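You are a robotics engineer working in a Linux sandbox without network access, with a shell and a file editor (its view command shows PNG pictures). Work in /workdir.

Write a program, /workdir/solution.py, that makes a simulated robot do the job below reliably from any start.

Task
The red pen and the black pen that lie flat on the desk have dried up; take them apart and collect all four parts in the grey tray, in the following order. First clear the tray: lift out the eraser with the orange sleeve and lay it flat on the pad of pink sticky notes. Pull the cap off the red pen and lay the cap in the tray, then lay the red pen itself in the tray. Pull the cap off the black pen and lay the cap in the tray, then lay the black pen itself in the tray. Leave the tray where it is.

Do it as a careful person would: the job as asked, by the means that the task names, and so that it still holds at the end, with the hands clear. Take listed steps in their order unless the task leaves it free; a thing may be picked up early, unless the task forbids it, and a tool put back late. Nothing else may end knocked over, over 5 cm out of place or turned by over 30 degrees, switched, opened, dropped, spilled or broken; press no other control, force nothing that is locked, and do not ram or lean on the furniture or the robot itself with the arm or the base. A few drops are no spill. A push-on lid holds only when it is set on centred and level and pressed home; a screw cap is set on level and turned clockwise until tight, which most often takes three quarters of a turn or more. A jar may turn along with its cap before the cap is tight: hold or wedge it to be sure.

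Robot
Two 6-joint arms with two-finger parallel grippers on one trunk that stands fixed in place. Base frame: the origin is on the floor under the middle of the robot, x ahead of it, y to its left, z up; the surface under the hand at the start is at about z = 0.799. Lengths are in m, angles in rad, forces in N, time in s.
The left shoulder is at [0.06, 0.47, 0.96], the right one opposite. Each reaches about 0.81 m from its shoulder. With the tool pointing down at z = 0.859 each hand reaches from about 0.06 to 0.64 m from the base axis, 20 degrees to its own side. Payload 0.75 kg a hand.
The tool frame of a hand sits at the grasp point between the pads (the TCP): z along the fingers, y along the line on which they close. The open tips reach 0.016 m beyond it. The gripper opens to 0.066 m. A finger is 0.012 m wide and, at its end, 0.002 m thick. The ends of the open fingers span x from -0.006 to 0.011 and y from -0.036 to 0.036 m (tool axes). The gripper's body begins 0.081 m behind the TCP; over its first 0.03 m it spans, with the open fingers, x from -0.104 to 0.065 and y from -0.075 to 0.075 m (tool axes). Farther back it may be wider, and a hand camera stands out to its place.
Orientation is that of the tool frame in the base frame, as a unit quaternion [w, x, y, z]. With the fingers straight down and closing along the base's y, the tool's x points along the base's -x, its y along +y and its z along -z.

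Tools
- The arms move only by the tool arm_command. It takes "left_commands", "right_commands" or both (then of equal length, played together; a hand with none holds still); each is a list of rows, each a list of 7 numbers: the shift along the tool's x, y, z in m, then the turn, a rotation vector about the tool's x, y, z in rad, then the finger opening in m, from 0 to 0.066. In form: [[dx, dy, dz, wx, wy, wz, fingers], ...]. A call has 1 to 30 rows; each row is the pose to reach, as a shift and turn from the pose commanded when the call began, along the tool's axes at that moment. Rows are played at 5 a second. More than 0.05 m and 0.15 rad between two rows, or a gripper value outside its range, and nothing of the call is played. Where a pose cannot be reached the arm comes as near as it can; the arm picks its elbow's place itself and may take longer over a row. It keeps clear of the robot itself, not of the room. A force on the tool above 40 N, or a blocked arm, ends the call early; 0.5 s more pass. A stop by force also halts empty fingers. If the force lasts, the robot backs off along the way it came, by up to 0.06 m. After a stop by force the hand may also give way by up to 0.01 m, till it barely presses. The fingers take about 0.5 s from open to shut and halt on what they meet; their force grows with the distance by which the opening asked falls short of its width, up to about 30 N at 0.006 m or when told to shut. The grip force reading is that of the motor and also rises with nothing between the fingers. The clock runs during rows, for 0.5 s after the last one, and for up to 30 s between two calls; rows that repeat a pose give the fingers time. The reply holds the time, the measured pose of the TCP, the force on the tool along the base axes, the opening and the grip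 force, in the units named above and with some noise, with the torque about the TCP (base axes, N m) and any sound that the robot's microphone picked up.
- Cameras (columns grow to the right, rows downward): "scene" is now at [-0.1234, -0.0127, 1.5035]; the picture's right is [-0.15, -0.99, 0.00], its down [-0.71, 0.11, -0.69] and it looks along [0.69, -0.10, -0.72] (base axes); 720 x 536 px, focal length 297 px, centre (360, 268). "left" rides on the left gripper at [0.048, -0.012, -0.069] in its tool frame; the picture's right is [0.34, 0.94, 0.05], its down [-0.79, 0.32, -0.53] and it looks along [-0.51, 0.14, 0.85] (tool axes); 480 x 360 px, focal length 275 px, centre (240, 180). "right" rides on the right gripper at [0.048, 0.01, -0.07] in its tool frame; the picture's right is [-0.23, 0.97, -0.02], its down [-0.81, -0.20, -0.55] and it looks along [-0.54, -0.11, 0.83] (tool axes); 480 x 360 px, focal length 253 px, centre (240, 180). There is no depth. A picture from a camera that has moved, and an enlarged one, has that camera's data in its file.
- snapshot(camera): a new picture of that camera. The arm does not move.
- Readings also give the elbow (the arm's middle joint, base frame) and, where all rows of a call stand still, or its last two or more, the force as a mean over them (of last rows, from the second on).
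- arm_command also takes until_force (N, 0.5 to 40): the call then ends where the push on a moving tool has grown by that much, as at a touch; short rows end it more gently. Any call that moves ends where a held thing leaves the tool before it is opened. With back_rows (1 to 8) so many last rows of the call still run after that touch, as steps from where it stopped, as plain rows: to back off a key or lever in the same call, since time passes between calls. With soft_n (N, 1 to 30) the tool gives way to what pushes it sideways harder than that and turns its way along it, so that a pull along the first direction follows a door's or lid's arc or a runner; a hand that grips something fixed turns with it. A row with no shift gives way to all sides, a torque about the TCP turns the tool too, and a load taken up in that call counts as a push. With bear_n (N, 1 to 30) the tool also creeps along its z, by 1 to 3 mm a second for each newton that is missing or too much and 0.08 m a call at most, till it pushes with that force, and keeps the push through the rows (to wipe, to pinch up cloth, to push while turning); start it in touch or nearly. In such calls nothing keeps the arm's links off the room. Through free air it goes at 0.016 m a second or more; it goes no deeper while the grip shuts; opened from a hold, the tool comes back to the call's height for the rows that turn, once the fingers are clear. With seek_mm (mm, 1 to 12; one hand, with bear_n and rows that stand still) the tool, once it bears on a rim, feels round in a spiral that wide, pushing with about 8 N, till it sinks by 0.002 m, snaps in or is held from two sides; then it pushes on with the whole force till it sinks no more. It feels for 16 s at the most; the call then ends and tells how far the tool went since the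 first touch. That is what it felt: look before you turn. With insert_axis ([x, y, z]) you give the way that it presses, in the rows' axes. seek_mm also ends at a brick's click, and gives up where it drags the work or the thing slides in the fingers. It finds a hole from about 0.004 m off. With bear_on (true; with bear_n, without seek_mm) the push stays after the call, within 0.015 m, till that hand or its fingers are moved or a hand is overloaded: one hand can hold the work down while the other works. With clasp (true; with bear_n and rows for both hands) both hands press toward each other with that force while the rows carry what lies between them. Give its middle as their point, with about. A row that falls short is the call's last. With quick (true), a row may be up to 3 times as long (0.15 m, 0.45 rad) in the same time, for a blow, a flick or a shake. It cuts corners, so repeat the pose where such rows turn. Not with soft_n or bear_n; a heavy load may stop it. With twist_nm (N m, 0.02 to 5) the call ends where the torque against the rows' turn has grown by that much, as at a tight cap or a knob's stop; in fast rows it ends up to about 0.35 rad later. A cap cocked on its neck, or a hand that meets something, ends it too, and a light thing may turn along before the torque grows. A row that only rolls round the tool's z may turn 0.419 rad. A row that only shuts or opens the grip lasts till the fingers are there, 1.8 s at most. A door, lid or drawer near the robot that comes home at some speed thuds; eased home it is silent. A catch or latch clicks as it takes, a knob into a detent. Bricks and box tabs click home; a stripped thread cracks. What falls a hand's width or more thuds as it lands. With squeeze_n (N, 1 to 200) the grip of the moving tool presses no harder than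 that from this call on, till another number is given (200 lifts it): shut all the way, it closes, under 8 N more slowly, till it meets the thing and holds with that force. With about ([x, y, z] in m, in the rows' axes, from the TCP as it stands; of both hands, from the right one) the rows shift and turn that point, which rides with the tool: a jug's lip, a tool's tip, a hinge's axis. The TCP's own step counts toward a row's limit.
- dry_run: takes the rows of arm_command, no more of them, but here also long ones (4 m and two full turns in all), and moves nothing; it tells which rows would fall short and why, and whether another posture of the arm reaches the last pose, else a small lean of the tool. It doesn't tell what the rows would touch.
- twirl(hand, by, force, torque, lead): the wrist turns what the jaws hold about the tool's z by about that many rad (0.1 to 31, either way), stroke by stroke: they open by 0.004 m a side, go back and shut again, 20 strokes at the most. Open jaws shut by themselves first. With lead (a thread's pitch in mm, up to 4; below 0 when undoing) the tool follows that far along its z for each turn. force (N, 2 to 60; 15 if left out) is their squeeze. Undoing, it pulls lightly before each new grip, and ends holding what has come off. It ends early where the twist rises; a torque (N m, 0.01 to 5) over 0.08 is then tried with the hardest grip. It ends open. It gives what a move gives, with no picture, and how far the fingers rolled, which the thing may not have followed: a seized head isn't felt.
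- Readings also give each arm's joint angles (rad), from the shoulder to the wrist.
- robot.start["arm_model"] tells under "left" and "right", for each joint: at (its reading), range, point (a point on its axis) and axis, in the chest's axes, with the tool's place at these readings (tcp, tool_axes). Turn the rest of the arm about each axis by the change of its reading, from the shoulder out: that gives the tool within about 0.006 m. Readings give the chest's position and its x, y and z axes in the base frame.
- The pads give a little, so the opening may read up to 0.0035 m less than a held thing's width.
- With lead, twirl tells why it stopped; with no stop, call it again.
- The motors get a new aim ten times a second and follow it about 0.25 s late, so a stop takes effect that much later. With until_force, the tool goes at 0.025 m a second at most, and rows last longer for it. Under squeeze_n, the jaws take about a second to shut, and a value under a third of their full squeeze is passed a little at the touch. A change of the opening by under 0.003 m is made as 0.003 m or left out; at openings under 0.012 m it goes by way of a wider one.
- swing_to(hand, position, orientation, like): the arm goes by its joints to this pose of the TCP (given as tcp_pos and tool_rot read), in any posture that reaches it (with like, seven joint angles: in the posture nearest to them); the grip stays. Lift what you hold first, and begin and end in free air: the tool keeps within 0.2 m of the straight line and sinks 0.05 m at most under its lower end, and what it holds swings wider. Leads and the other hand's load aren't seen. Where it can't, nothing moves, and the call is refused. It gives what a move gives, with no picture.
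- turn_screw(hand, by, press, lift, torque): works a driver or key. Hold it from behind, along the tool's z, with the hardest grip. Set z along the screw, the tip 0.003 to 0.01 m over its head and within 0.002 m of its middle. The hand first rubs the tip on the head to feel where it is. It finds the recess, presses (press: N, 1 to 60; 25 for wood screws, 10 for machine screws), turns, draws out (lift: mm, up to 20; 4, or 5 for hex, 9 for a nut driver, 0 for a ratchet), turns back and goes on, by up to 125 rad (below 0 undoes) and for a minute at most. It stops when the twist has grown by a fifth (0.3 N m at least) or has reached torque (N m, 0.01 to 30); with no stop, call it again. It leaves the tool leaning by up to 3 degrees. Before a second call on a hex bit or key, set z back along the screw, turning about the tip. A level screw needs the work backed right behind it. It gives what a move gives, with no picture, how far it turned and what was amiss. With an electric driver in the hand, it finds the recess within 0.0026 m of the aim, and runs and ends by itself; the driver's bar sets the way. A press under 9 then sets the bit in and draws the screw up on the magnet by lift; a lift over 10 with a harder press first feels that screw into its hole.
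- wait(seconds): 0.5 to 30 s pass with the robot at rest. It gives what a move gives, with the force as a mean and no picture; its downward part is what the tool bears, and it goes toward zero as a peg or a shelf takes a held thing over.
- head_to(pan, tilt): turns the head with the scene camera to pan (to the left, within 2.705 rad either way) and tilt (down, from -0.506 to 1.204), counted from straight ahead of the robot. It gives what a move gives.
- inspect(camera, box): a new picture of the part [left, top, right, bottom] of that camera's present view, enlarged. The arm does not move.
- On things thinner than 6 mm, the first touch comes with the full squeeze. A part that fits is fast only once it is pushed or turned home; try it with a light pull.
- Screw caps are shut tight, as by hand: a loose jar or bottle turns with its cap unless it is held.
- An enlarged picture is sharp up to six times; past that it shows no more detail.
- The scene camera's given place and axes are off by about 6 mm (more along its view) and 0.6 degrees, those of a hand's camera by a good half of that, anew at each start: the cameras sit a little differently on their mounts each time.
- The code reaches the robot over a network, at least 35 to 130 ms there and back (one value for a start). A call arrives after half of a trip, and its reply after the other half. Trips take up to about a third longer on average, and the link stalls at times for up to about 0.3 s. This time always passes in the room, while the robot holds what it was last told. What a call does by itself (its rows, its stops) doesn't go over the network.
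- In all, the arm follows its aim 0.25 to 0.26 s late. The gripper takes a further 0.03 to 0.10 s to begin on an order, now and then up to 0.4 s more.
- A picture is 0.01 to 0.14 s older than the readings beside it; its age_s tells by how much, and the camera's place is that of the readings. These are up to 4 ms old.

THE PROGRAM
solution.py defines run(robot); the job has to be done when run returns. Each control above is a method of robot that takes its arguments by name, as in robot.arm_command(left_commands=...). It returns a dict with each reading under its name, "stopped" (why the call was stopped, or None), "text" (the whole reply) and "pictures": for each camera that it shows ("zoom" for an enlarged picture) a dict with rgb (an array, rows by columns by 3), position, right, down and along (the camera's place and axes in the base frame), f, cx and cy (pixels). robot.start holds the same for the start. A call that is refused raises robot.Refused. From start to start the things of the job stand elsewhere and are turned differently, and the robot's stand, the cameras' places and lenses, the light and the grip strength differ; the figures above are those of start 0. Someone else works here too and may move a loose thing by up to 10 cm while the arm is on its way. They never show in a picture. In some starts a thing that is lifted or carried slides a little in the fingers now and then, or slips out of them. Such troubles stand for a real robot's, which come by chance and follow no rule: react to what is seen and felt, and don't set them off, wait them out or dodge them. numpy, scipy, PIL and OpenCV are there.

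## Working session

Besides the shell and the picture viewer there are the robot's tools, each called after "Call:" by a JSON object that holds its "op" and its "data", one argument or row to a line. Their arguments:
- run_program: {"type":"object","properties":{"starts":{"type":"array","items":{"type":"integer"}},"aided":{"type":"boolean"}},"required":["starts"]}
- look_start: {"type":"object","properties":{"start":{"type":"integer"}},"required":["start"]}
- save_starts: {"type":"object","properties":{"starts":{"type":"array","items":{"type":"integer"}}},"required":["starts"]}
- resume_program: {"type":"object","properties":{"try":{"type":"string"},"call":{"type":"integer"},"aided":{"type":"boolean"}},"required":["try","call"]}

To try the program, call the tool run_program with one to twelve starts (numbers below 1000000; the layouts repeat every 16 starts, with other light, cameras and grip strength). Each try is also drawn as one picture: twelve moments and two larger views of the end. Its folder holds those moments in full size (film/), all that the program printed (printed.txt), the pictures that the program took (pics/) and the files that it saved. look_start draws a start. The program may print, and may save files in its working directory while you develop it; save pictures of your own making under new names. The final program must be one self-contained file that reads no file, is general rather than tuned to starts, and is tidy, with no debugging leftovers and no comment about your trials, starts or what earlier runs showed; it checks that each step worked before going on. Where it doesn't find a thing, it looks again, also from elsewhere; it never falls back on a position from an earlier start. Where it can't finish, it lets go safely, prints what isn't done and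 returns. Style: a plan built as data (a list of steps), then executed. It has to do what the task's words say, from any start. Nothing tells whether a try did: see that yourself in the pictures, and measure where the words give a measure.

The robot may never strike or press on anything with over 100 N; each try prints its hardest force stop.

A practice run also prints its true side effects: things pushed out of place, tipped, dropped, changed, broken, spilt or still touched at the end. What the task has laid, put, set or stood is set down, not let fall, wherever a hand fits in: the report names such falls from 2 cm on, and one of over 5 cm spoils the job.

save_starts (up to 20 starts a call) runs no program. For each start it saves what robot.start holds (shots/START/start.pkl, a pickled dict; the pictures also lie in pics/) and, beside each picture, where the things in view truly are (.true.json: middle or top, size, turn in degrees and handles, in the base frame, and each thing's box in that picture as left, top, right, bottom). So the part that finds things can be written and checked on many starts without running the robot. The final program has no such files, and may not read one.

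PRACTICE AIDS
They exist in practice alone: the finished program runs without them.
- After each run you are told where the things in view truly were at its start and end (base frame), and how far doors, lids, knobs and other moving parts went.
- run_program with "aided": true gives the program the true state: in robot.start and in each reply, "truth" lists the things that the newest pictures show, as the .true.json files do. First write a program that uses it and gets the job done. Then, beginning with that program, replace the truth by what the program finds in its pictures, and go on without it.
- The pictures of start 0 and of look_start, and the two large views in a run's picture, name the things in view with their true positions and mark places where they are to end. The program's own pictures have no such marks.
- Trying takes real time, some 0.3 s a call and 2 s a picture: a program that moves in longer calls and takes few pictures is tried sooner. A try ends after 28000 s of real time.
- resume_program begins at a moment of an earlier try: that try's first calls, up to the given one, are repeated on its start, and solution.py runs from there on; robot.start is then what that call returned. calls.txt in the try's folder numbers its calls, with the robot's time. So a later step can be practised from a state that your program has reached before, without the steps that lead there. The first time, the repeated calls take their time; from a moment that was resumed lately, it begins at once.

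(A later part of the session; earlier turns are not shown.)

```bash
cd /workdir && ls && wc -l src/* && cat src/a_head.py && cat build.py
```

```text
build.py
dev
pics
runs
shots
solution.py
src
start0
tr.py
   43 src/a_head.py
  434 src/b_see.py
  253 src/c_arm.py
  175 src/d_plan.py
  529 src/e_job.py
   22 src/z_trace.py
 1456 total
"""Clear the tray, take the red and the black pen apart and collect the four parts in it.

Things are measured in enlarged pictures of the scene camera, whose frame is the working
frame. A hand finds its true pose in that frame by matching the desk's grain in its own
camera. The tray lies near the end of the arms' reach, so the hands work leaning outward,
and a thing that one hand cannot take all the way is passed on by way of the desk.
"""
import itertools
from copy import copy
from dataclasses import dataclass, replace
from functools import cached_property

import cv2
import numpy as np
from scipy.ndimage import map_coordinates
from scipy.optimize import least_squares
from scipy.spatial.transform import Rotation

PLAN = [
    ("lay", "eraser", "pad"),
    ("uncap", "red"),
    ("lay", "red cap", "tray"),
    ("lay", "red barrel", "tray"),
    ("uncap", "black"),
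    ("lay", "black cap", "tray"),
    ("lay", "black barrel", "tray"),
]

ATTEMPTS = 14                           # for each step of the plan
UP = np.array([0.0, 0.0, 1.0])
TIP = np.array([0.007, 0.0, 0.016])     # lowest point of the leaning fingers, tool frame
ROUGH_DESK = np.array([0.52, 0.0, 0.8])  # where the scene camera first looks for the work
WIDE_OPEN = 0.066
TRAY_FLOOR = 0.004
TRAY_WALL = 0.003
CARRY = 0.042                           # fingertips over the desk, with a load
TRAVEL = 0.068                          # fingertips over the desk, empty


class Setback(Exception):
    """An attempt did not work out; the step starts again with a new look."""


import sys,glob,re
parts=sorted(glob.glob('/workdir/src/[a-y]_*.py'))
s=''.join(open(p).read() for p in parts)
if len(sys.argv)>1 and sys.argv[1]=='final':
    s=''.join(l for l in s.splitlines(True) if not l.lstrip().startswith('TRACE'))
else: s+=open('/workdir/src/z_trace.py').read()
compile(s,'solution.py','exec')
open('/workdir/solution.py','w').write(s); print(len(s.splitlines()),'lines')

if len(sys.argv)>2:
    open('/workdir/solution.py','a').write('\n'+open(sys.argv[2]).read())
```

```bash
cd /workdir && cat src/e_job.py
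```

```text
# ---------------------------------------------------------------- the job

def in_work_area(xy):
    return (xy[:, 0] > 0.22) & (xy[:, 0] < 0.8) & (np.abs(xy[:, 1]) < 0.48)


def around(centre, radius):
    return lambda xy: np.linalg.norm(xy - centre, axis=1) < radius


class Job:
    SEEN = 0.37     # least edge contrast of a thing that counts as seen
    SURE = 0.58     # and of one that needs no look elsewhere

    def __init__(self, robot):
        self.link = Link(robot)
        self.last_at = {}           # where to look first for each thing
        self.arms = [Arm(self.link, name, self.last_at) for name in ("left", "right")]
        self.desk_z = ROUGH_DESK[2]
        self.scene = self.desk_map = self.overview = self.slant = self.failed_pull = None
        self.close_views = []
        self.doubted = []           # things that a hand's camera missed in their places
        self.laid = set()
        self.things = {}            # what the latest survey found
        self.first = None           # the first survey's overview and things
        self.capped = {"red": True, "black": True}      # None while in doubt

    # ---- looking

    def enlarge(self, xy, angle):
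        """An enlarged scene picture, this angle wide, around a place on the desk."""
        height, width = self.scene.rgb.shape[:2]
        size = np.array([1, height / width]) * np.clip(angle * self.scene.f, width / 6, width)
        corner = np.clip(self.scene.project(at_height(xy, self.desk_z)) - size / 2, 0, [width, height] - size)
        box = [int(v) for v in (*corner, *(corner + size))]
        view = View(self.link.call("inspect", camera="scene", box=box)["pictures"]["zoom"])
        TRACE_VIEW("zoom", view, None)
        return view

    def prepare(self):
        """Aim the head, map the desk, and find the desk's height and the hands' true poses."""
        start = self.link.robot.start["pictures"]
        first = [(View(start[arm.name]), *arm.read_frame()) for arm in self.arms]
        sight = ROUGH_DESK - start["scene"]["position"]
        self.link.call("head_to", pan=0.0, tilt=float(np.arctan2(-sight[2], sight[0])))
        for arm, picture in zip(self.arms, first):
            self.park(arm)
            arm.mount = mount_error([picture, (View(arm.snapshot()), *arm.read_frame())], arm.width)
        self.scene = View(self.link.call("snapshot", camera="scene")["pictures"]["scene"])
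        wide = self.enlarge(ROUGH_DESK[:2], 1.1)
        self.desk_map = DeskMap(wide, self.desk_z)
        for arm in self.arms:
            for x, y in ((0.38, 0.25), (0.42, 0.12), (0.34, 0.18), (0.48, 0.2)):
                arm.go(np.array([x, arm.side * y, self.desk_z + 0.16, -arm.side * 0.7, 0, 0]), 0.02)
                if arm.locate(self.desk_map, 12):
                    break
            else:
                raise Setback(f"the {arm.name} hand's camera did not recognise the desk")
            self.park(arm)
        error = np.mean([arm.offset[2] for arm in self.arms])
        self.desk_z -= error
        for arm in self.arms:
            arm.offset = arm.offset - error * sight / sight[2]
        self.survey()
        self.desk_map = DeskMap(wide, self.desk_z, self.things.values())
        TRACE("desk", self.desk_z * 1000, [(a.mount * 1000, a.offset * 1000) for a in self.arms])

    def support(self, name, xy):
        """Height of what a thing at this place lies on."""
        if SHAPES[kind_of(name)].grips:
            for base in (self.things.get("tray"), self.things.get("pad")):
                if base and base.distance(xy) < 0:
                    return base.floor
        return self.desk_z

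    def close_view(self, xy):
        for centre, view in self.close_views:
            if np.linalg.norm(centre - xy) < 0.055:
                return view
        self.close_views.append((xy, self.enlarge(xy, 0.38)))
        return self.close_views[-1][1]

    def spot(self, view, name, allowed, z):
        """The best match in a view, fitted at the height of what it turns out to lie on."""
        thing = find(view, name, z, allowed, self.others(name))
        if thing and self.support(name, thing.xy) != z:
            thing = find(view, name, self.support(name, thing.xy), around(thing.xy, 0.04), self.others(name))
        TRACE("   spot", name, thing and (thing.xy * 1000, round(np.degrees(thing.yaw)), round(thing.scale, 2), round(thing.score, 2)))
        return thing

    def spot_near(self, name, xy):
        """The best match near a place. One that lies off the middle may be only part of the thing."""
        for _ in range(2):
            thing = self.spot(self.close_view(xy), name, around(xy, 0.05), self.support(name, xy))
            if not thing or np.linalg.norm(thing.xy - xy) < 0.015:
                break
            xy = thing.xy
        return thing

    def area(self, name, radius, tried):
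        """Where a thing may be, apart from places tried. A pen or a part of it stays this near its
        last place, and is not where something else has had its colour from the start."""
        def allowed(xy):
            tests = [in_work_area(xy)] + [~around(centre, 0.04)(xy) for centre in tried]
            if clutter is not None:
                tests.append(around(self.last_at[name], radius)(xy))
                tests.append(view.sample(clutter, at_height(xy[:, None], self.desk_z + 0.005))[:, 0] < 0.4)
            return np.all(tests, axis=0)

        clutter = None
        if self.first and name in self.last_at and kind_of(name) in PEN_KINDS:
            view, things = self.first
            clutter = cv2.dilate(blur(view.colour_map(name, things), 1.5), np.ones((7, 7)))
        return allowed

    def look_for(self, name, view, radius=0.16):
        """Look closely where a thing last was and, until it clearly shows, where a wider view suggests."""
        found = [name in self.last_at and self.spot_near(name, self.last_at[name])]
        tried = []
        while len(tried) < 3 and not (found[-1] and found[-1].score > (self.SEEN if name in self.laid else self.SURE)):
            rough = self.spot(view, name, self.area(name, radius, tried), self.desk_z)
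            if not rough or rough.score < self.SEEN / 2:
                break
            tried.append(rough.xy)
            found.append(self.spot_near(name, rough.xy))
        return max(filter(None, found), key=lambda thing: thing.score, default=None)

    def note(self, thing):
        if thing and thing.score > self.SEEN:
            self.things[thing.name] = thing
            self.last_at[thing.name] = thing.xy

    def survey(self):
        """Take the hands out of the way and see where everything lies."""
        for arm in self.arms:
            self.withdraw(arm)
        self.overview = self.enlarge(ROUGH_DESK[:2], 0.95)
        self.things, self.close_views = {}, []
        for name in ("tray", "pad", "eraser"):
            if not self.holder(name):
                self.note(self.look_for(name, self.overview))
        for colour in self.capped:
            if self.capped[colour] is None:
                self.capped[colour] = self.looks_capped(colour)
            for part in ["pen"] if self.capped[colour] else ["barrel", "cap"]:
                if not self.holder(f"{colour} {part}"):
                    self.note(self.look_for(f"{colour} {part}", self.overview))
        self.first = self.first or (self.overview, list(self.things.values()))

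    def looks_capped(self, colour):
        pen, cap, barrel = (self.look_for(f"{colour} {part}", self.overview) for part in ("pen", "cap", "barrel"))
        if not (pen and cap and barrel and pen.score > self.SEEN):
            return False
        return bool(max(pen.distance(cap.xy), pen.distance(barrel.xy)) < 0.002)

    def search(self, name):
        """Find a thing that the survey missed: from a free hand over its last place, in closer
        scene pictures all over the desk, then from the hands over the middle of the desk."""
        def from_hands(target):
            for arm in sorted(self.arms, key=lambda arm: np.linalg.norm(target - arm.shoulder[:2])):
                if name not in self.things and not arm.load:
                    view = self.look_down(arm, target)
                    self.note(view and self.spot(view, name, around(target, 0.15), self.support(name, target)))

        if name in self.last_at:
            from_hands(self.last_at[name])
        for centre in combinations((0.38, 0.64), (0, -0.28, 0.28)):
            if name not in self.things:
                self.note(self.look_for(name, self.enlarge(centre, 0.55), np.inf))
        from_hands(ROUGH_DESK[:2])
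        return self.things.get(name)

    def look_down(self, arm, xy):
        """A view of a place from a hand's camera, or None if the desk is not recognised in it."""
        towards = xy - arm.shoulder[:2]
        heading = np.arctan2(towards[1], towards[0])
        stand = arm.shoulder[:2] + direction(heading) * np.clip(np.linalg.norm(towards) - 0.08, 0.3, 0.55)
        arm.opening = WIDE_OPEN
        arm.go(np.r_[stand, self.desk_z + 0.13, heading, 0, 0], 0.02, 0.03)
        view = arm.locate(self.desk_map)
        self.park(arm)
        return view

    def need(self, name):
        if name not in self.things and not self.search(name):
            raise Setback(f"the {name} is nowhere to be seen")
        return self.things[name]

    def others(self, name):
        return [thing for thing in self.things.values() if thing.name != name]

    def holder(self, name):
        return next((arm for arm in self.arms if arm.load and arm.load.name == name), None)

    def take_bearings(self, arm):
        """Correct the pose of a hand that is close over its work; from farther back if the
        desk's grain matches only weakly there."""
        for failures, least in enumerate((0.66, 0.58, 0.45)):
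            if failures:
                arm.go(shifted(arm.pose, -0.035, 0.012), 0.01)
            view = arm.locate(self.desk_map, 8 if failures else 6, least)
            if view:
                return view
        raise Setback(f"the {arm.name} hand's camera did not recognise the desk")

    def confirm(self, arm, view, thing):
        """See that a thing is still in its place, and correct the hand's pose sideways by it.
        Where the scene camera has overruled a doubt, it is not raised again."""
        shift = displacement(view, thing, self.others(thing.name), arm.pose[3])
        overruled = any(old.name == thing.name and np.linalg.norm(old.xy - thing.xy) < 0.004 for old in self.doubted)
        if not overruled and (shift is None or np.linalg.norm(shift) > 0.007):
            self.doubted.append(thing)
            raise Setback(f"the {thing.name} does not show where it was")
        if shift is not None:
            arm.offset = arm.offset - at_height(shift, 0.0)

    # ---- moving

    def park(self, arm):
        goal = np.array([0.28, arm.side * 0.47, self.desk_z + 0.19, -arm.side * 0.7, 0, 0])
        if np.linalg.norm(arm.pose[:3] - goal[:3]) > 0.04:
            arm.rise(self.desk_z + CARRY)
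            arm.rise(self.desk_z + TRAVEL, 0.04)
            arm.go(goal, 0.03, 0.03)

    def withdraw(self, arm):
        """Clear the view: an empty hand parks, a loaded one waits low over the desk."""
        if not arm.load:
            self.park(arm)
            return
        arm.rise(self.desk_z + CARRY)
        spots = combinations([0.41], arm.side * np.linspace(0.45, 0.25, 5))
        spot = max(spots, key=lambda xy: min(self.desk_map.bare_share(xy, 0.06), 0.85))
        arm.go(np.r_[spot, self.desk_z + CARRY, -arm.side * np.pi / 2, 0, arm.load.lean], 0.02)

    def approach(self, arm, pose, height):
        """Bring a hand to this height over the desk near a pose, far enough behind it for the
        camera to have bare desk close before it. Gives its view from there."""
        arm.rise(self.desk_z + height)
        stands = [shifted(pose, -back, self.desk_z + height - pose[2]) for back in (0.02, 0.04, 0.06, 0.08)]
        arm.go(max(stands, key=lambda stand: min(self.desk_map.bare_share(stand[:2], 0.05), 0.55)), 0.01, 0.025)
        return self.take_bearings(arm)

    def grasp(self, arm, hold, pose, thing):
        """Take a thing from the desk with the fingertips on it. The tray or the pad they would
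        drag along, so there they lift off a little before they close. A touch that comes much
        too early may be on the thing itself, so only a little is learnt from it."""
        arm.opening = hold.width + OPEN_BY
        self.confirm(arm, self.approach(arm, pose, TRAVEL), thing)
        arm.come_over(pose, 0.017)
        self.confirm(arm, arm.view(arm.snapshot()), thing)
        error = arm.sink(pose, touch=True)
        if error > 0.65 * thing.shape.height:
            arm.learn_height(0.003)
            raise Setback(f"the fingers came down on something beside the {hold.name}")
        arm.learn_height(error)
        if thing.z != self.desk_z:
            arm.lift_off()
            arm.sink(shifted(pose, up=CLEAR), touch=False)
        arm.set_fingers(0)
        TRACE("grasped", hold, arm.width, self.link.readings[arm.name + "_gripper_force"], error * 1000, (arm.pose - pose)[:3] * 1000)
        if not 0.004 < arm.width < 1.5 * hold.width:
            arm.set_fingers(max(arm.width, hold.width) + RELEASE_BY)
            arm.learn_height(-max(error, 0))
            raise Setback(f"the fingers did not close on the {hold.name}")
        arm.load = replace(hold, width=arm.width)
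        TRACE_VIEW("held", arm.view(arm.snapshot()), arm)

    def release(self, arm):
        arm.load = None
        arm.set_fingers(arm.width + RELEASE_BY)
        arm.rise(self.desk_z + CARRY)

    def deliver(self, route, base):
        """Carry what a hand holds, low over the desk, and set it down."""
        arm, name = route.arm, route.hold.name
        view = self.approach(arm, route.leave, CARRY)
        if base:
            self.confirm(arm, view, base)
        arm.come_over(route.leave, 0.025)
        left = arm.sink(route.leave, touch=False)
        TRACE("set down", name, left * 1000, route.rest[:3] * 1000, np.degrees(wrap(route.rest[3])))
        if left > 0.015:
            raise Setback(f"something is in the way under the {name}")
        TRACE_VIEW("down", arm.view(arm.snapshot()), arm)
        self.release(arm)

    def route(self, name, places):
        arm = self.holder(name)
        if not len(places[0]):
            return None
        if arm:
            return best_leave(arm, arm.load, arm.pose, places, self.others(name), self.desk_z)
        return best_route(self.arms, self.need(name), places, self.others(name), self.desk_z)

    def transfer(self, name, route, base=None):
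        TRACE("ROUTE", name, route.arm.name, round(route.cost, 1), route.hold, np.degrees(route.take[3:]), np.degrees(route.leave[3:]))
        if not self.holder(name):
            self.grasp(route.arm, route.hold, route.take, self.things[name])
        self.deliver(route, base)

    def desk_places(self, name):
        """Free places on the bare desk, with their costs: midway between the arms is best."""
        rests = combinations(np.arange(0.35, 0.54, 0.02), np.arange(-0.14, 0.15, 0.02), [self.desk_z],
                             np.arange(24) * np.pi / 12)
        along = np.linspace(-0.6, 0.6, 7)[:, None] * SHAPES[kind_of(name)].length
        points = rests[:, None, :2] + along * direction(rests[:, None, 3])
        bare = self.overview.sample(self.overview.wood, at_height(points, self.desk_z)) > 0.5
        if name in self.things:
            bare |= self.things[name].distance(points) < 0.02
        costs = 3 * rest_cost(name, rests, self.others(name), 0.04) + 20 * (1 - bare.mean(axis=1))
        return rests, costs + 5 * np.linalg.norm(rests[:, :2] - [0.42, 0], axis=1)

    def set_aside(self, name):
        """Lay a held thing on the desk."""
        route = self.route(name, usable(*self.desk_places(name), 400))
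        if route:
            self.transfer(name, route)
        else:
            self.let_go()

    def relay(self, name, places):
        """A route to a place on the desk from where the thing can be taken on to the places."""
        rests, costs = self.desk_places(name)
        costs = costs + 20 * np.linalg.norm(rests[:, :2] - [0.46, 0], axis=1)
        best, least = None, np.inf
        for yaw in np.arange(6) * np.pi / 6:
            alike = np.abs(wrap(rests[:, 3] - yaw, np.pi)) < 0.01
            first = self.route(name, usable(rests[alike], costs[alike], 60))
            if first:
                there = Thing(name, first.rest[:2], first.rest[3], first.rest[2])
                second = best_route(self.arms, there, places, self.others(name), self.desk_z)
                if second and first.cost + second.cost < least:
                    best, least = first, first.cost + second.cost
        return best and replace(best, cost=least)

    # ---- the steps: each has a check whether it is done and a go at it

    def places(self, name, base):
        if base.kind == "pad":
            return pad_places(base)
        if self.slant is None:
            self.slant = -min(self.arms, key=lambda arm: np.linalg.norm(base.xy - arm.shoulder[:2])).side
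        return tray_places(name, base, self.slant, self.others(name))

    def overhang(self, thing, base):
        """How far a thing sticks out over the tray or pad. Of a barrel, which fits its ink either
        way round, only what shows its colour counts."""
        points = thing.axis(27)
        if thing.kind == "barrel":
            view = self.close_view(thing.xy)
            colour = view.sample(blur(view.colours[colour_of(thing.name)], 3), at_height(points[None], thing.z + 0.004))
            points = np.vstack([thing.xy, points[colour[0] > 0.2]])
        return base.distance(points).max()

    def is_laid(self, name, base_name):
        """A thing that was let go of in the tray and shows nowhere is hidden by the others there."""
        if self.holder(name):
            return False
        if name in self.laid and not {name, base_name} <= self.things.keys():
            return True
        base, thing = self.need(base_name), self.search(name)
        if thing:
            TRACE("overhang", name, self.overhang(thing, base) * 1000, base.local(thing.xy) * 1000)
            done = self.overhang(thing, base) < (0.006 if base.kind == "pad" else 0.0)
        else:
            TRACE("HIDDEN", name)
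            done = base.kind == "tray" and name in self.last_at and base.distance(self.last_at[name]) < 0
        (self.laid.add if done else self.laid.discard)(name)
        return done

    def lay(self, name, base_name):
        base = self.things[base_name]
        places = self.places(name, base)
        route = self.route(name, places)
        if route is None or route.cost > 10:
            detour = self.relay(name, places)
            TRACE("relay?", route and route.cost, detour and detour.cost)
            if detour and (route is None or detour.cost < route.cost):
                route, base = detour, None
        if route is None:
            raise Setback(f"no hand can bring the {name} to the {base_name}")
        self.transfer(name, route, base)

    def is_uncapped(self, colour):
        return self.capped[colour] is False

    def retry_cost(self, rests):
        """Cost of pulling again where the last pull failed."""
        return np.zeros(len(rests)) if self.failed_pull is None else 5.0 * around(self.failed_pull, 0.05)(rests[:, :2])

    def uncap(self, colour):
        """Pull a pen apart where it lies or, if the hands would be awkward there, first move it."""
        pen = self.need(f"{colour} pen")
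        others = self.others(pen.name)
        (cost,), (roles,) = best_pull(self.arms, colour, rest_of(pen), others, self.desk_z)
        cost += self.retry_cost(rest_of(pen))[0]
        TRACE("pull cost", cost)
        if cost > 3:
            rests, costs = self.desk_places(pen.name)
            costs += self.retry_cost(rests) + 2 * best_pull(self.arms, colour, rests, others, self.desk_z)[0]
            route = self.route(pen.name, usable(rests, costs, 100))
            if route and route.cost < 2 * cost:
                self.transfer(pen.name, route)
                self.failed_pull = None
                return
        if not np.isfinite(cost):
            raise Setback(f"the hands cannot both reach the {pen.name}")
        try:
            for arm, hold in roles:
                self.grasp(arm, hold, hold.poses(rest_of(pen))[0], pen)
            self.capped[colour], self.failed_pull = None, pen.xy
            self.pull()
        except Setback:
            self.let_go()
            raise
        self.capped[colour], self.failed_pull = False, None
        (barrel_arm, _), (cap_arm, _) = roles
        cap_arm.load = replace(cap_arm.load, along=0.0)
        self.put_down(barrel_arm)
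        self.release(barrel_arm)

    def pull(self):
        """Both hands hold the pen. They lift it, and the arm that is less stretched draws its part
        away, without corrections on the way: these would work the pen loose in the fingers."""
        for _ in range(3):
            if min(arm.pose[2] for arm in self.arms) < self.desk_z + 0.006:
                self.move_both({arm: arm.rows(shifted(arm.pose, up=self.desk_z + 0.01 - arm.pose[2]), 0.05)
                                for arm in self.arms})
        puller, keeper = sorted(self.arms, key=lambda arm: -arm.joints(*arm.read_frame())[1])
        start = np.linalg.norm(puller.pose[:2] - keeper.pose[:2])

        def drawn():
            return np.linalg.norm(puller.pose[:2] - keeper.pose[:2]) - start

        for _ in range(20):
            reply = self.move_both({puller: puller.rows_back(0.002, 3)})
            TRACE("pull", drawn() * 1000, keeper.pose[:3] * 1000, puller.pose[2] * 1000, reply[keeper.name + "_contact_force"], reply[puller.name + "_contact_force"])
            if reply["stopped"] or drawn() > 0.008 or "pop" in reply["text"]:
                break
        if "pop" not in reply["text"]:
            self.ease(puller)
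            raise Setback("the cap did not come off")
        if drawn() < PULL_STROKE - 0.012:
            puller.go(shifted(puller.pose, drawn() - PULL_STROKE + 0.008), 0.008, 0.005)

    def ease(self, puller):
        """Take the tension out of a pull."""
        for _ in range(12):
            force = self.link.readings[puller.name + "_contact_force"]
            if force[:2] @ direction(puller.pose[3]) < 2:
                return
            self.move_both({puller: puller.rows_back(-0.002, 3)})

    def move_both(self, rows):
        reply = self.link.call("arm_command", **{arm.name + "_commands": rows[arm] for arm in rows})
        for arm in self.arms:
            arm.check_load()
        return reply

    def put_down(self, arm):
        """Lower what a hand holds straight onto what is under it."""
        pose = arm.pose
        pose[2] = self.support(arm.load.name, pose[:2]) + 0.001
        arm.sink(pose, touch=False)

    def let_go(self):
        """Set down whatever is still held, and open the fingers."""
        for arm in self.arms:
            try:
                if arm.load:
                    self.put_down(arm)
            except Setback as setback:
                print(setback)
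        for arm in self.arms:
            arm.load = None
            if arm.opening == 0:
                arm.set_fingers(arm.width + OPEN_BY)

    def carry_out(self, plan):
        """Look, have a go at the first step that is not done, and look again, until all are done
        or one has had its attempts. Gives the steps that are left."""
        checks = {"lay": self.is_laid, "uncap": self.is_uncapped}
        actions = {"lay": self.lay, "uncap": self.uncap}
        attempts = dict.fromkeys(plan, 0)
        pending = list(plan)
        while attempts[pending[0]] <= ATTEMPTS:
            try:
                self.survey()
                pending = list(plan)
                while pending and checks[pending[0][0]](*pending[0][1:]):
                    pending.pop(0)
                if not pending or attempts[pending[0]] == ATTEMPTS:
                    break
                action, *subject = pending[0]
                in_the_way = [arm.load.name for arm in self.arms if arm.load and arm.load.name not in subject]
                TRACE("STEP", pending[0], attempts[pending[0]], "t", self.link.readings["t"], in_the_way)
                if in_the_way:
                    self.set_aside(in_the_way[0])
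                else:
                    actions[action](*subject)
                self.doubted.clear()
            except (Setback, self.link.robot.Refused) as trouble:
                print(f"Trying to {describe(*pending[0])}: {trouble}")
            attempts[pending[0]] += 1
        return pending


def describe(action, name, base=None):
    if action == "uncap":
        return f"pull the cap off the {name} pen"
    return f"lay the {name} {'in' if base == 'tray' else 'on'} the {base}"


def run(robot):
    job = Job(robot)
    pending = PLAN
    try:
        job.prepare()
        pending = job.carry_out(PLAN)
        job.let_go()
        for arm in job.arms:
            job.park(arm)
    except (Setback, robot.Refused) as trouble:
        print(trouble)
    for step in pending:
        print("Not done:", describe(*step))
    if not pending:
        print("Done: the eraser lies on the pad and the four parts lie in the tray.")
```

```bash
cd /workdir && cat src/c_arm.py src/d_plan.py
```

```text
# ---------------------------------------------------------------- arms

FINGERS_DOWN = np.diag([-1.0, 1.0, -1.0])


def tool_axes(poses):
    """A hand's pose is x, y, z of its fingertips, then heading, sideways tilt and lean. The
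    fingers point along the heading by the lean, with the hand's camera underneath."""
    return Rotation.from_euler("ZXY", poses[..., 3:] * [1, 1, -1]).as_matrix() @ FINGERS_DOWN


def shifted(pose, ahead=0.0, up=0.0):
    return pose + [*(ahead * direction(pose[3])), up, 0, 0, 0]


def finger_points(opening, side, lengths):
    """Corners of a finger's cross sections at these lengths back from its tip, tool frame."""
    return np.array([(x, side * (opening / 2 + y), TIP[2] - back) for back in lengths
                     for x in (0.007 + 0.1 * back, -0.003 - 0.1 * back)
                     for y in (0, 0.002 + 0.8 * min(back, 0.048))])


class Link:
    """The robot, with its latest readings."""

    def __init__(self, robot):
        self.robot = robot
        self.readings = robot.start

    def call(self, control, **arguments):
        reply = getattr(self.robot, control)(**arguments)
        if "left_tcp_pos" in reply:
            self.readings = reply
        TRACE_CALL(control, arguments, reply)
        return reply


class Arm:
    SLACK = np.array([0.002, 0.02, 0.0065])     # by how much waist, shoulder and elbow stop short
    FRICTION = np.array([[-2.6, -1.7], [4.5, 2.1]])     # torques that lower and that raise shoulder and elbow
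    SAG = 0.02                                  # by how much the tool droops under its command

    def __init__(self, link, name, last_at):
        self.link, self.name, self.last_at = link, name, last_at
        model = link.robot.start["arm_model"][name]
        shoulder, elbow, wrist = np.array(model["point"])[[1, 3, 5]]
        self.shoulder = shoulder + link.readings["chest position"]
        self.side = np.sign(shoulder[1])
        self.upper, self.fore = np.linalg.norm(elbow - shoulder), np.linalg.norm(wrist - elbow)
        self.hand = np.linalg.norm(model["tcp"] - wrist)
        self.lowest = np.arcsin((elbow - shoulder)[2] / self.upper) + model["at"][1] - model["range"][1][1]
        self.least_spare = 0.008                            # reach that is to be left; grows where it fails
        self.slack = np.zeros(3)
        self.opening = WIDE_OPEN
        self.mount = np.zeros(3)                            # true less given place of its camera
        self.offset, self.twist = np.zeros(3), np.eye(3)    # from the read pose to the true one
        self.load = None

    @property
    def width(self):
        return self.link.readings[self.name + "_width"]

    def read_frame(self):
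        w, x, y, z = self.link.readings[self.name + "_tool_rot"]
        return np.array(self.link.readings[self.name + "_tcp_pos"]), Rotation.from_quat([x, y, z, w]).as_matrix()

    def frame(self):
        tcp, axes = self.read_frame()
        return tcp + self.offset, axes @ self.twist

    @property
    def pose(self):
        tcp, axes = self.frame()
        return np.r_[tcp + axes @ TIP, Rotation.from_matrix(axes @ FINGERS_DOWN).as_euler("ZXY") * [1, 1, -1]]

    def to_read(self, poses):
        """TCP and tool axes as they read when the hand truly is at these poses."""
        axes = tool_axes(poses)
        return poses[..., :3] - axes @ TIP - self.offset, axes @ self.twist.T

    def joints(self, tcp, axes):
        """Waist, shoulder and elbow angles (upward positive), and the reach that is left."""
        wrist = tcp - self.hand * axes[..., 2] - self.shoulder
        span = np.linalg.norm(wrist, axis=-1)
        near, far = (np.arccos(np.clip((a * a + span * span - b * b) / (2 * a * span), -1, 1))
                     for a, b in ((self.upper, self.fore), (self.fore, self.upper)))
        angles = [np.arctan2(wrist[..., 1], wrist[..., 0]), np.arcsin(wrist[..., 2] / span) + near, -near - far]
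        return np.stack(angles, axis=-1), self.upper + self.fore - span

    def efforts(self):
        """How hard shoulder and elbow strain upward, by the force reading: at 1 and -1 they begin to move."""
        waist, lift, fold = self.joints(*self.read_frame())[0]
        force = np.array(self.link.readings[self.name + "_contact_force"])
        slopes = np.array([lift, lift + fold])
        upper, fore = [self.upper, self.fore] * (force[:2] @ direction(waist) * np.sin(slopes) - force[2] * np.cos(slopes))
        return 2 * ([upper + fore, fore] - self.FRICTION[0]) / np.ptp(self.FRICTION, axis=0) - 1

    def strain(self, poses):
        """Cost of poses for a stretched arm or a straight wrist; infinite where they can't be had."""
        tcp, axes = self.to_read(poses)
        angles, spare = self.joints(tcp, axes)
        waist, slope = angles[:, 0], angles[:, 1] + angles[:, 2]
        outward, across = spin(axes[:, :2, 2], -waist).T
        bend = np.hypot(np.maximum(outward * np.sin(slope) - axes[:, 2, 2] * np.cos(slope), 0), across)
        possible = ((spare > self.least_spare) & (spare < 0.4) & (angles[:, 1] > self.lowest + 0.04)
                    & (bend > 0.2) & (np.abs(poses[:, 3] - waist) < 1.9))
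        return np.where(possible, 3 * ramp(spare, 0.035, 0.008) ** 2 + ramp(bend, 0.4, 0.2), np.inf)

    def rows(self, goal, pace):
        """Rows that ease the hand to a pose, leading each joint by its slack."""
        start = self.pose
        way = goal - start
        count = int(np.clip(np.ceil(max(np.linalg.norm(way[:3]) / pace, np.linalg.norm(way[3:]) / 0.07)), 1, 28))
        shares = np.linspace(0, 1, count + 1)[:, None]
        tcps, frames = self.to_read(start + way * (shares - 0.06 * np.sin(2 * np.pi * shares)))
        angles = self.joints(tcps, frames)[0]

        def hinges(waist):
            return np.array([UP, *[[np.sin(waist), -np.cos(waist), 0]] * 2])

        felt = np.clip(self.efforts() + [[-0.15], [0.15]], -1, 1) * self.SLACK[1:]
        self.slack = np.r_[self.slack[0], np.clip(self.slack[1:], *felt)]
        commanded = turn((self.slack + [0, self.SAG, 0]) @ hinges(angles[0, 0])) @ frames[0]
        before, rows = self.slack, [np.zeros(6)]
        for tcp, axes, (waist, lift, _), step in zip(tcps[1:], frames[1:], angles[1:], np.diff(angles, axis=0)):
            self.slack = np.clip(self.slack + self.SLACK * step / 0.002, -self.SLACK, self.SLACK)
            elbow = self.shoulder + self.upper * np.r_[np.cos(lift) * direction(waist), np.sin(lift)]
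            leads = (self.slack - before)[:, None] * hinges(waist)
            shift = tcp - tcps[0] + np.cross(leads, tcp - [self.shoulder, self.shoulder, elbow]).sum(axis=0)
            row = np.r_[shift @ commanded, rotvec_of(frames[0].T @ turn(leads.sum(axis=0)) @ axes)]
            stride = row - rows[-1]
            rows.append(rows[-1] + stride / max(1, np.linalg.norm(stride[:3]) / 0.048,
                                                np.linalg.norm(stride[3:]) / 0.14))
        return [[*row.tolist(), self.opening] for row in rows[1:]]

    def rows_back(self, step, count):
        """Rows that draw the hand straight back along its heading."""
        back = at_height(-direction(self.pose[3]), 0.0) @ self.read_frame()[1]
        return [[*(back * step * (row + 1)).tolist(), 0.0, 0.0, 0.0, self.opening] for row in range(count)]

    def command(self, rows):
        reply = self.link.call("arm_command", **{self.name + "_commands": rows})
        self.check_load()
        return reply

    def move(self, goal, pace=0.02):
        self.command(self.rows(goal, pace))
        TRACE("  move", self.name, goal[:3] * 1000, np.degrees(goal[3:]), "err", (self.pose - goal)[:3] * 1000, np.degrees((self.pose - goal)[3:]), self.link.readings[self.name + "_contact_force"], self.efforts() * 10, self.width)

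    def go(self, goal, within=0.004, pace=0.02):
        """Move to a pose and correct until the fingertips are there."""
        for _ in range(5):
            self.move(goal, pace)
            miss = self.pose - goal
            if np.linalg.norm(miss[:3]) < within and np.abs(miss[3:]).max() < 0.06:
                return
        if np.linalg.norm(miss[:3]) > within + 0.006 or np.abs(miss[3:]).max() > 0.15:
            if self.joints(*self.to_read(goal))[1] < self.least_spare + 0.01:
                self.least_spare += 0.006
            raise Setback(f"the {self.name} hand did not get where it was sent")

    def come_over(self, pose, height):
        """Bring the fingertips to this height over a pose, steeply at the last."""
        if np.linalg.norm(self.pose[:2] - pose[:2]) > 0.035:
            self.move(shifted(pose, -0.01, max(self.pose[2] - pose[2] - 0.01, 0.038)), 0.015)
        self.go(shifted(pose, up=height), 0.003, 0.01)

    def rise(self, z, spare=0.0):
        """Bring the fingertips up to at least this height. They go straight up, unless that would
        stretch a far-reaching arm further or leave it less than this reach to spare."""
        goal = np.r_[self.pose[:2], z, self.pose[3:]]
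        spare = max(spare, min(self.joints(*self.read_frame())[1], 0.018))
        (waist, _, _), left = self.joints(*self.to_read(goal))
        goal[:2] -= max(spare - left, 0) * direction(waist)
        for _ in range(3):
            if self.pose[2] < z - 0.005:
                self.move(goal, 0.012)

    def sink(self, goal, touch):
        """Lower the hand in small steps, to the pose's height or, with touch, until it rests
        lightly on what is there. Gives how far above that height it ended."""
        lag = 0.0
        for _ in range(24):
            height = self.pose[2] - goal[2]
            resting = lag > np.clip(0.7 * height, 0.0014, 0.01) and self.efforts()[0] < -1.05
            if resting or height < (-0.012 if touch else 0.0008):
                break
            step = np.clip(height - 0.001, 0.002, 0.004) if touch else min(height, 0.004)
            astray = height > 0.005 and np.linalg.norm(self.pose[:2] - goal[:2]) > 0.003
            self.move(shifted(goal, up=height - step) if astray and not lag else shifted(self.pose, up=-step))
            sunk = height - (self.pose[2] - goal[2])
            lag = lag + step - sunk if sunk < 0.4 * step else 0.0
        return self.pose[2] - goal[2]

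    def lift_off(self):
        """Raise the fingertips just clear of what they touch."""
        z = self.pose[2]
        for _ in range(8):
            if self.pose[2] < z + 0.0012:
                self.move(shifted(self.pose, up=0.0012))

    def learn_height(self, error):
        """The fingertips touch a surface while they seem to be this far above it."""
        self.mount = self.mount + error * UP @ self.frame()[1]
        self.offset = self.offset - error * UP

    def set_fingers(self, opening):
        """Move the fingers, after easing off whatever their tips may bear on."""
        rows = self.rows(shifted(self.pose, up=0.0005), 0.01)
        self.opening = float(min(opening, WIDE_OPEN))
        for _ in range(3):
            rows += [rows[0][:6] + [self.opening]] * 3
            if not self.command(rows)["stopped"]:
                break
            rows = [[0.0] * 6 + [self.opening]]

    def check_load(self):
        """Keep track of where the load is, and notice when it has left the fingers."""
        load = self.load
        if load:
            self.last_at[load.name] = self.pose[:2] - load.along * direction(self.pose[3] - load.skew)
            if self.width < 0.5 * load.width:
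                self.load = None
                raise Setback(f"the {load.name} slipped out of the {self.name} hand")

    def view(self, picture):
        """A picture of the hand's camera, placed by the hand's true pose, the fingers left out."""
        view = View(picture)
        (read_tcp, read_axes), (tcp, axes) = self.read_frame(), self.frame()
        view.position = tcp + axes @ ((view.position - read_tcp) @ read_axes + self.mount)
        view.axes = axes @ read_axes.T @ view.axes
        for side in (-1, 1):
            view.clear *= 1 - view.cover(tcp + finger_points(self.width, side, (0, 0.048, 0.085)) @ axes.T)
        view.clear = cv2.erode(view.clear, np.ones((13, 13), np.uint8))
        return view

    def snapshot(self):
        return self.link.call("snapshot", camera=self.name)["pictures"][self.name]

    def locate(self, desk_map, degrees=6, least=0.45):
        """Correct the hand's pose by what its camera sees of the desk. Gives that view, or None
        if the desk was not recognised in it."""
        view = self.view(self.snapshot())
        tcp, axes = self.frame()
        change = desk_map.align(view, tcp, degrees, least)
        TRACE_VIEW(self.name, view, self, raw=True)
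        if change is None:
            return None
        self.twist = self.read_frame()[1].T @ turn(change[:3]) @ axes
        self.offset = self.offset + change[3:]
        return view.moved(tcp, change)


# ---------------------------------------------------------------- choosing grasps and places

LEANS = np.radians([15, 25, 32, 37, 42, 47])
PULL_LEANS = np.radians([36, 41])
PULL_GRIPS = {"barrel": -0.039, "cap": 0.045}   # along the capped pen, from its middle
PULL_STROKE = 0.065
OPEN_BY = 0.018         # fingers wider than the thing, to take it
RELEASE_BY = 0.007      # and to let go of it
CLEAR = 0.0025          # fingertips over the tray's floor or the pad, which they would drag along
TRAY_LAYOUT = {         # across and along the tray, from its middle
    "red barrel": (0.009, 0), "black barrel": (-0.012, 0), "red cap": (0.02, -0.04), "black cap": (-0.022, 0.04)}


@dataclass(frozen=True)
class Hold:
    """How a thing sits in a hand: where along its axis, the hand's heading against that axis,
    the hand's lean, and the width between the fingers."""
    name: str
    along: float
    skew: float
    lean: float
    width: float

    def poses(self, rests, tilt=0.0, up=0.0):
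        """Hand poses for the thing resting at (x, y, z, yaw)."""
        return np.column_stack([rests[:, :2] + self.along * direction(rests[:, 3]), rests[:, 2] + up,
                                wrap(rests[:, 3] + self.skew), np.tile([tilt, self.lean], (len(rests), 1))])


@dataclass(frozen=True)
class Route:
    cost: float
    arm: Arm
    hold: Hold
    take: np.ndarray
    leave: np.ndarray
    rest: np.ndarray


def rest_of(thing):
    return np.array([[*thing.xy, thing.z, thing.yaw]])


def gap(points, thing):
    """Free space between points and a thing; of the tray only the walls count."""
    beside = thing.distance(points[..., :2])
    if thing.kind == "tray":
        beside = np.abs(beside + TRAY_WALL / 2) - TRAY_WALL / 2
    return np.maximum(beside, points[..., 2] - thing.top)


def hand_cost(arm, poses, opening, others, desk_z):
    """Cost of hand poses: strain, lean, tilt, and nearness of fingers or camera to other things."""
    cost = arm.strain(poses) + 12 * poses[:, 4] ** 2 + 8 * (poses[:, 5] - 0.5) ** 2
    live = np.isfinite(cost)
    if not live.any():
        return cost
    fingers = np.vstack([finger_points(opening, side, np.linspace(0, 0.048, 13)) for side in (-1, 1)])
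    body = np.vstack([combinations([0.07], (-0.03, 0, 0.03), [-0.076]), combinations([0.025], (-0.075, 0.075), [-0.078])])
    points = poses[live, None, :3] + (np.vstack([fingers, body]) - TIP) @ tool_axes(poses[live]).transpose(0, 2, 1)
    margin = np.r_[np.full(len(fingers), 0.004), np.full(len(body), 0.008)]
    crowding = ramp(points[:, len(fingers):, 2].min(axis=1) - desk_z, 0.02, 0.005) * 10
    for thing in others:
        short = np.maximum(margin + 0.003 * (thing.kind == "tray") - gap(points, thing), 0).max(axis=1) / 0.004
        crowding += short ** 2 * (0.7 if thing.kind in PEN_KINDS and thing.z == desk_z else 2)
    cost[live] += crowding
    return cost


def rest_cost(name, rests, others, room):
    """Cost of resting places (x, y, z, yaw) that leave less than this room around the thing."""
    shape = SHAPES[kind_of(name)]
    along = np.linspace(-0.5, 0.5, 11)[:, None] * (shape.length - shape.width)
    points = at_height(rests[:, None, :2] + along * direction(rests[:, None, 3]), rests[:, 2:3] - 1)
    cost = np.zeros(len(rests))
    for thing in others:
        free = gap(points, thing).min(axis=1) - shape.width / 2
        cost += 4 * np.maximum(1 - free / room, 0) ** 2
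        if thing.kind == "tray":
            cost[free < 0.003] = np.inf
    return cost


def tilts_for(name):
    """Round things may be rolled about their axis; the eraser has to stay nearly flat."""
    return np.radians([0, -6, 6, -12, 12] if name == "eraser" else [0, -9, 9, -18, 18])


def holds_for(thing):
    skews = np.radians([0, -8, 8, -16, 16]) if thing.kind == "eraser" else [0.0]
    for (rank, along), half_turn, skew, lean in itertools.product(
            enumerate(thing.shape.grips), (0, np.pi), skews, LEANS):
        yield Hold(thing.name, along, half_turn + skew, lean, 2 * thing.half[1]), 0.3 * rank + 30 * skew ** 2


def best_leave(arm, hold, take, places, others, desk_z):
    """The best way for a hand to bring what it holds to one of the places (rests, costs)."""
    rests, costs = places
    options = list(itertools.product(tilts_for(hold.name), (0, 0.004, 0.009)))
    poses = np.vstack([hold.poses(rests, tilt, CLEAR + up + abs(np.sin(tilt)) * (hold.width + RELEASE_BY) / 2)
                       for tilt, up in options])
    cost = np.concatenate([costs + 250 * up for _, up in options])
    cost += hand_cost(arm, poses, hold.width + RELEASE_BY, others, desk_z) + 0.2 * np.abs(poses[:, 3] - take[3])
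    for index in np.argsort(cost)[:200]:
        if np.isfinite(cost[index]) and np.isfinite(arm.strain(np.linspace(take, poses[index], 9)[2:-1])).all():
            return Route(cost[index], arm, hold, take, poses[index], rests[index % len(rests)])
    return None


def best_route(arms, thing, places, others, desk_z):
    """The best way for one of the arms to take a thing and bring it to one of the places."""
    takes = []
    for arm, (hold, dislike) in itertools.product(arms, holds_for(thing)):
        poses = np.vstack([hold.poses(rest_of(thing), tilt) for tilt in tilts_for(thing.name)])
        poses[:, 2] += np.abs(np.sin(poses[:, 4])) * (hold.width + OPEN_BY) / 2
        cost = dislike + hand_cost(arm, poses, hold.width + OPEN_BY, others, desk_z)
        cost += 20 * ((poses[:, 2] - thing.z) / thing.shape.height) ** 2
        takes.append((cost.min(), arm, hold, poses[cost.argmin()]))
    best = None
    for cost, arm, hold, take in sorted(takes, key=lambda entry: entry[0]):
        if cost >= (best.cost if best else np.inf):
            break
        route = best_leave(arm, hold, take, places, others, desk_z)
        if route and (best is None or cost + route.cost < best.cost):
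            best = replace(route, cost=cost + route.cost)
    return best


def best_pull(arms, colour, rests, others, desk_z):
    """For places of a capped pen: the cost of pulling it apart there, and for each place
    which arm takes which part how."""
    options, costs = [], []
    for pair, lean in itertools.product(itertools.permutations(arms), PULL_LEANS):
        roles = [(arm, Hold(f"{colour} {part}", along, np.pi * (along > 0), lean, SHAPES[part].width))
                 for arm, (part, along) in zip(pair, PULL_GRIPS.items())]
        cost = 0
        for arm, hold in roles:
            poses = hold.poses(rests)
            drawn = replace(hold, along=hold.along + np.sign(hold.along) * PULL_STROKE).poses(rests, up=0.012)
            cost += hand_cost(arm, poses, hold.width + OPEN_BY, others, desk_z) + 2 * arm.strain(poses)
            cost += 0.3 * hand_cost(arm, drawn, hold.width, others, desk_z)
        options.append(roles)
        costs.append(cost)
    return np.min(costs, axis=0), [options[i] for i in np.argmin(costs, axis=0)]


def usable(rests, costs, count):
    order = np.argsort(costs)[:count]
    order = order[np.isfinite(costs[order])]
    return rests[order], costs[order]


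def pad_places(pad):
    yaws = np.arange(24) * np.pi / 12
    return combinations([pad.xy[0]], [pad.xy[1]], [pad.floor], pad.yaw + yaws), 0.3 * np.abs(np.cos(2 * yaws))


def tray_places(name, tray, slant, others):
    """Places in the tray. The barrels go side by side and aslant, which leaves the most room
    at their ends, and the caps into the two corners that this leaves free."""
    away = wrap(tray.yaw + np.pi / 2, np.pi)
    yaw = away + np.pi / 2 - slant * 0.33
    wishes = {part: Thing(part, tray.xy + spin(np.array([x, slant * y]), away), yaw, tray.floor)
              for part, (x, y) in TRAY_LAYOUT.items()}
    wish = wishes.pop(name)
    for thing in others:
        if tray.distance(thing.xy) < 0:
            wishes.pop(thing.name, None)
    if wish.kind == "barrel":
        spots = combinations(np.arange(-0.021, 0.022, 0.003), [0], np.arange(72) * np.pi / 36)
    else:
        spots = combinations(np.arange(-0.024, 0.025, 0.004), np.arange(-0.04, 0.041, 0.01), np.arange(24) * np.pi / 12)
    rests = np.column_stack([at_height(tray.xy + spin(spots[:, :2], away), tray.floor), yaw + spots[:, 2]])
    costs = 80 * np.hypot(np.linalg.norm(rests[:, :2] - wish.xy, axis=1), wrap(spots[:, 2], np.pi) * wish.half[0])
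    return usable(rests, costs + rest_cost(name, rests, [*others, *wishes.values()], 0.01), 400)
```

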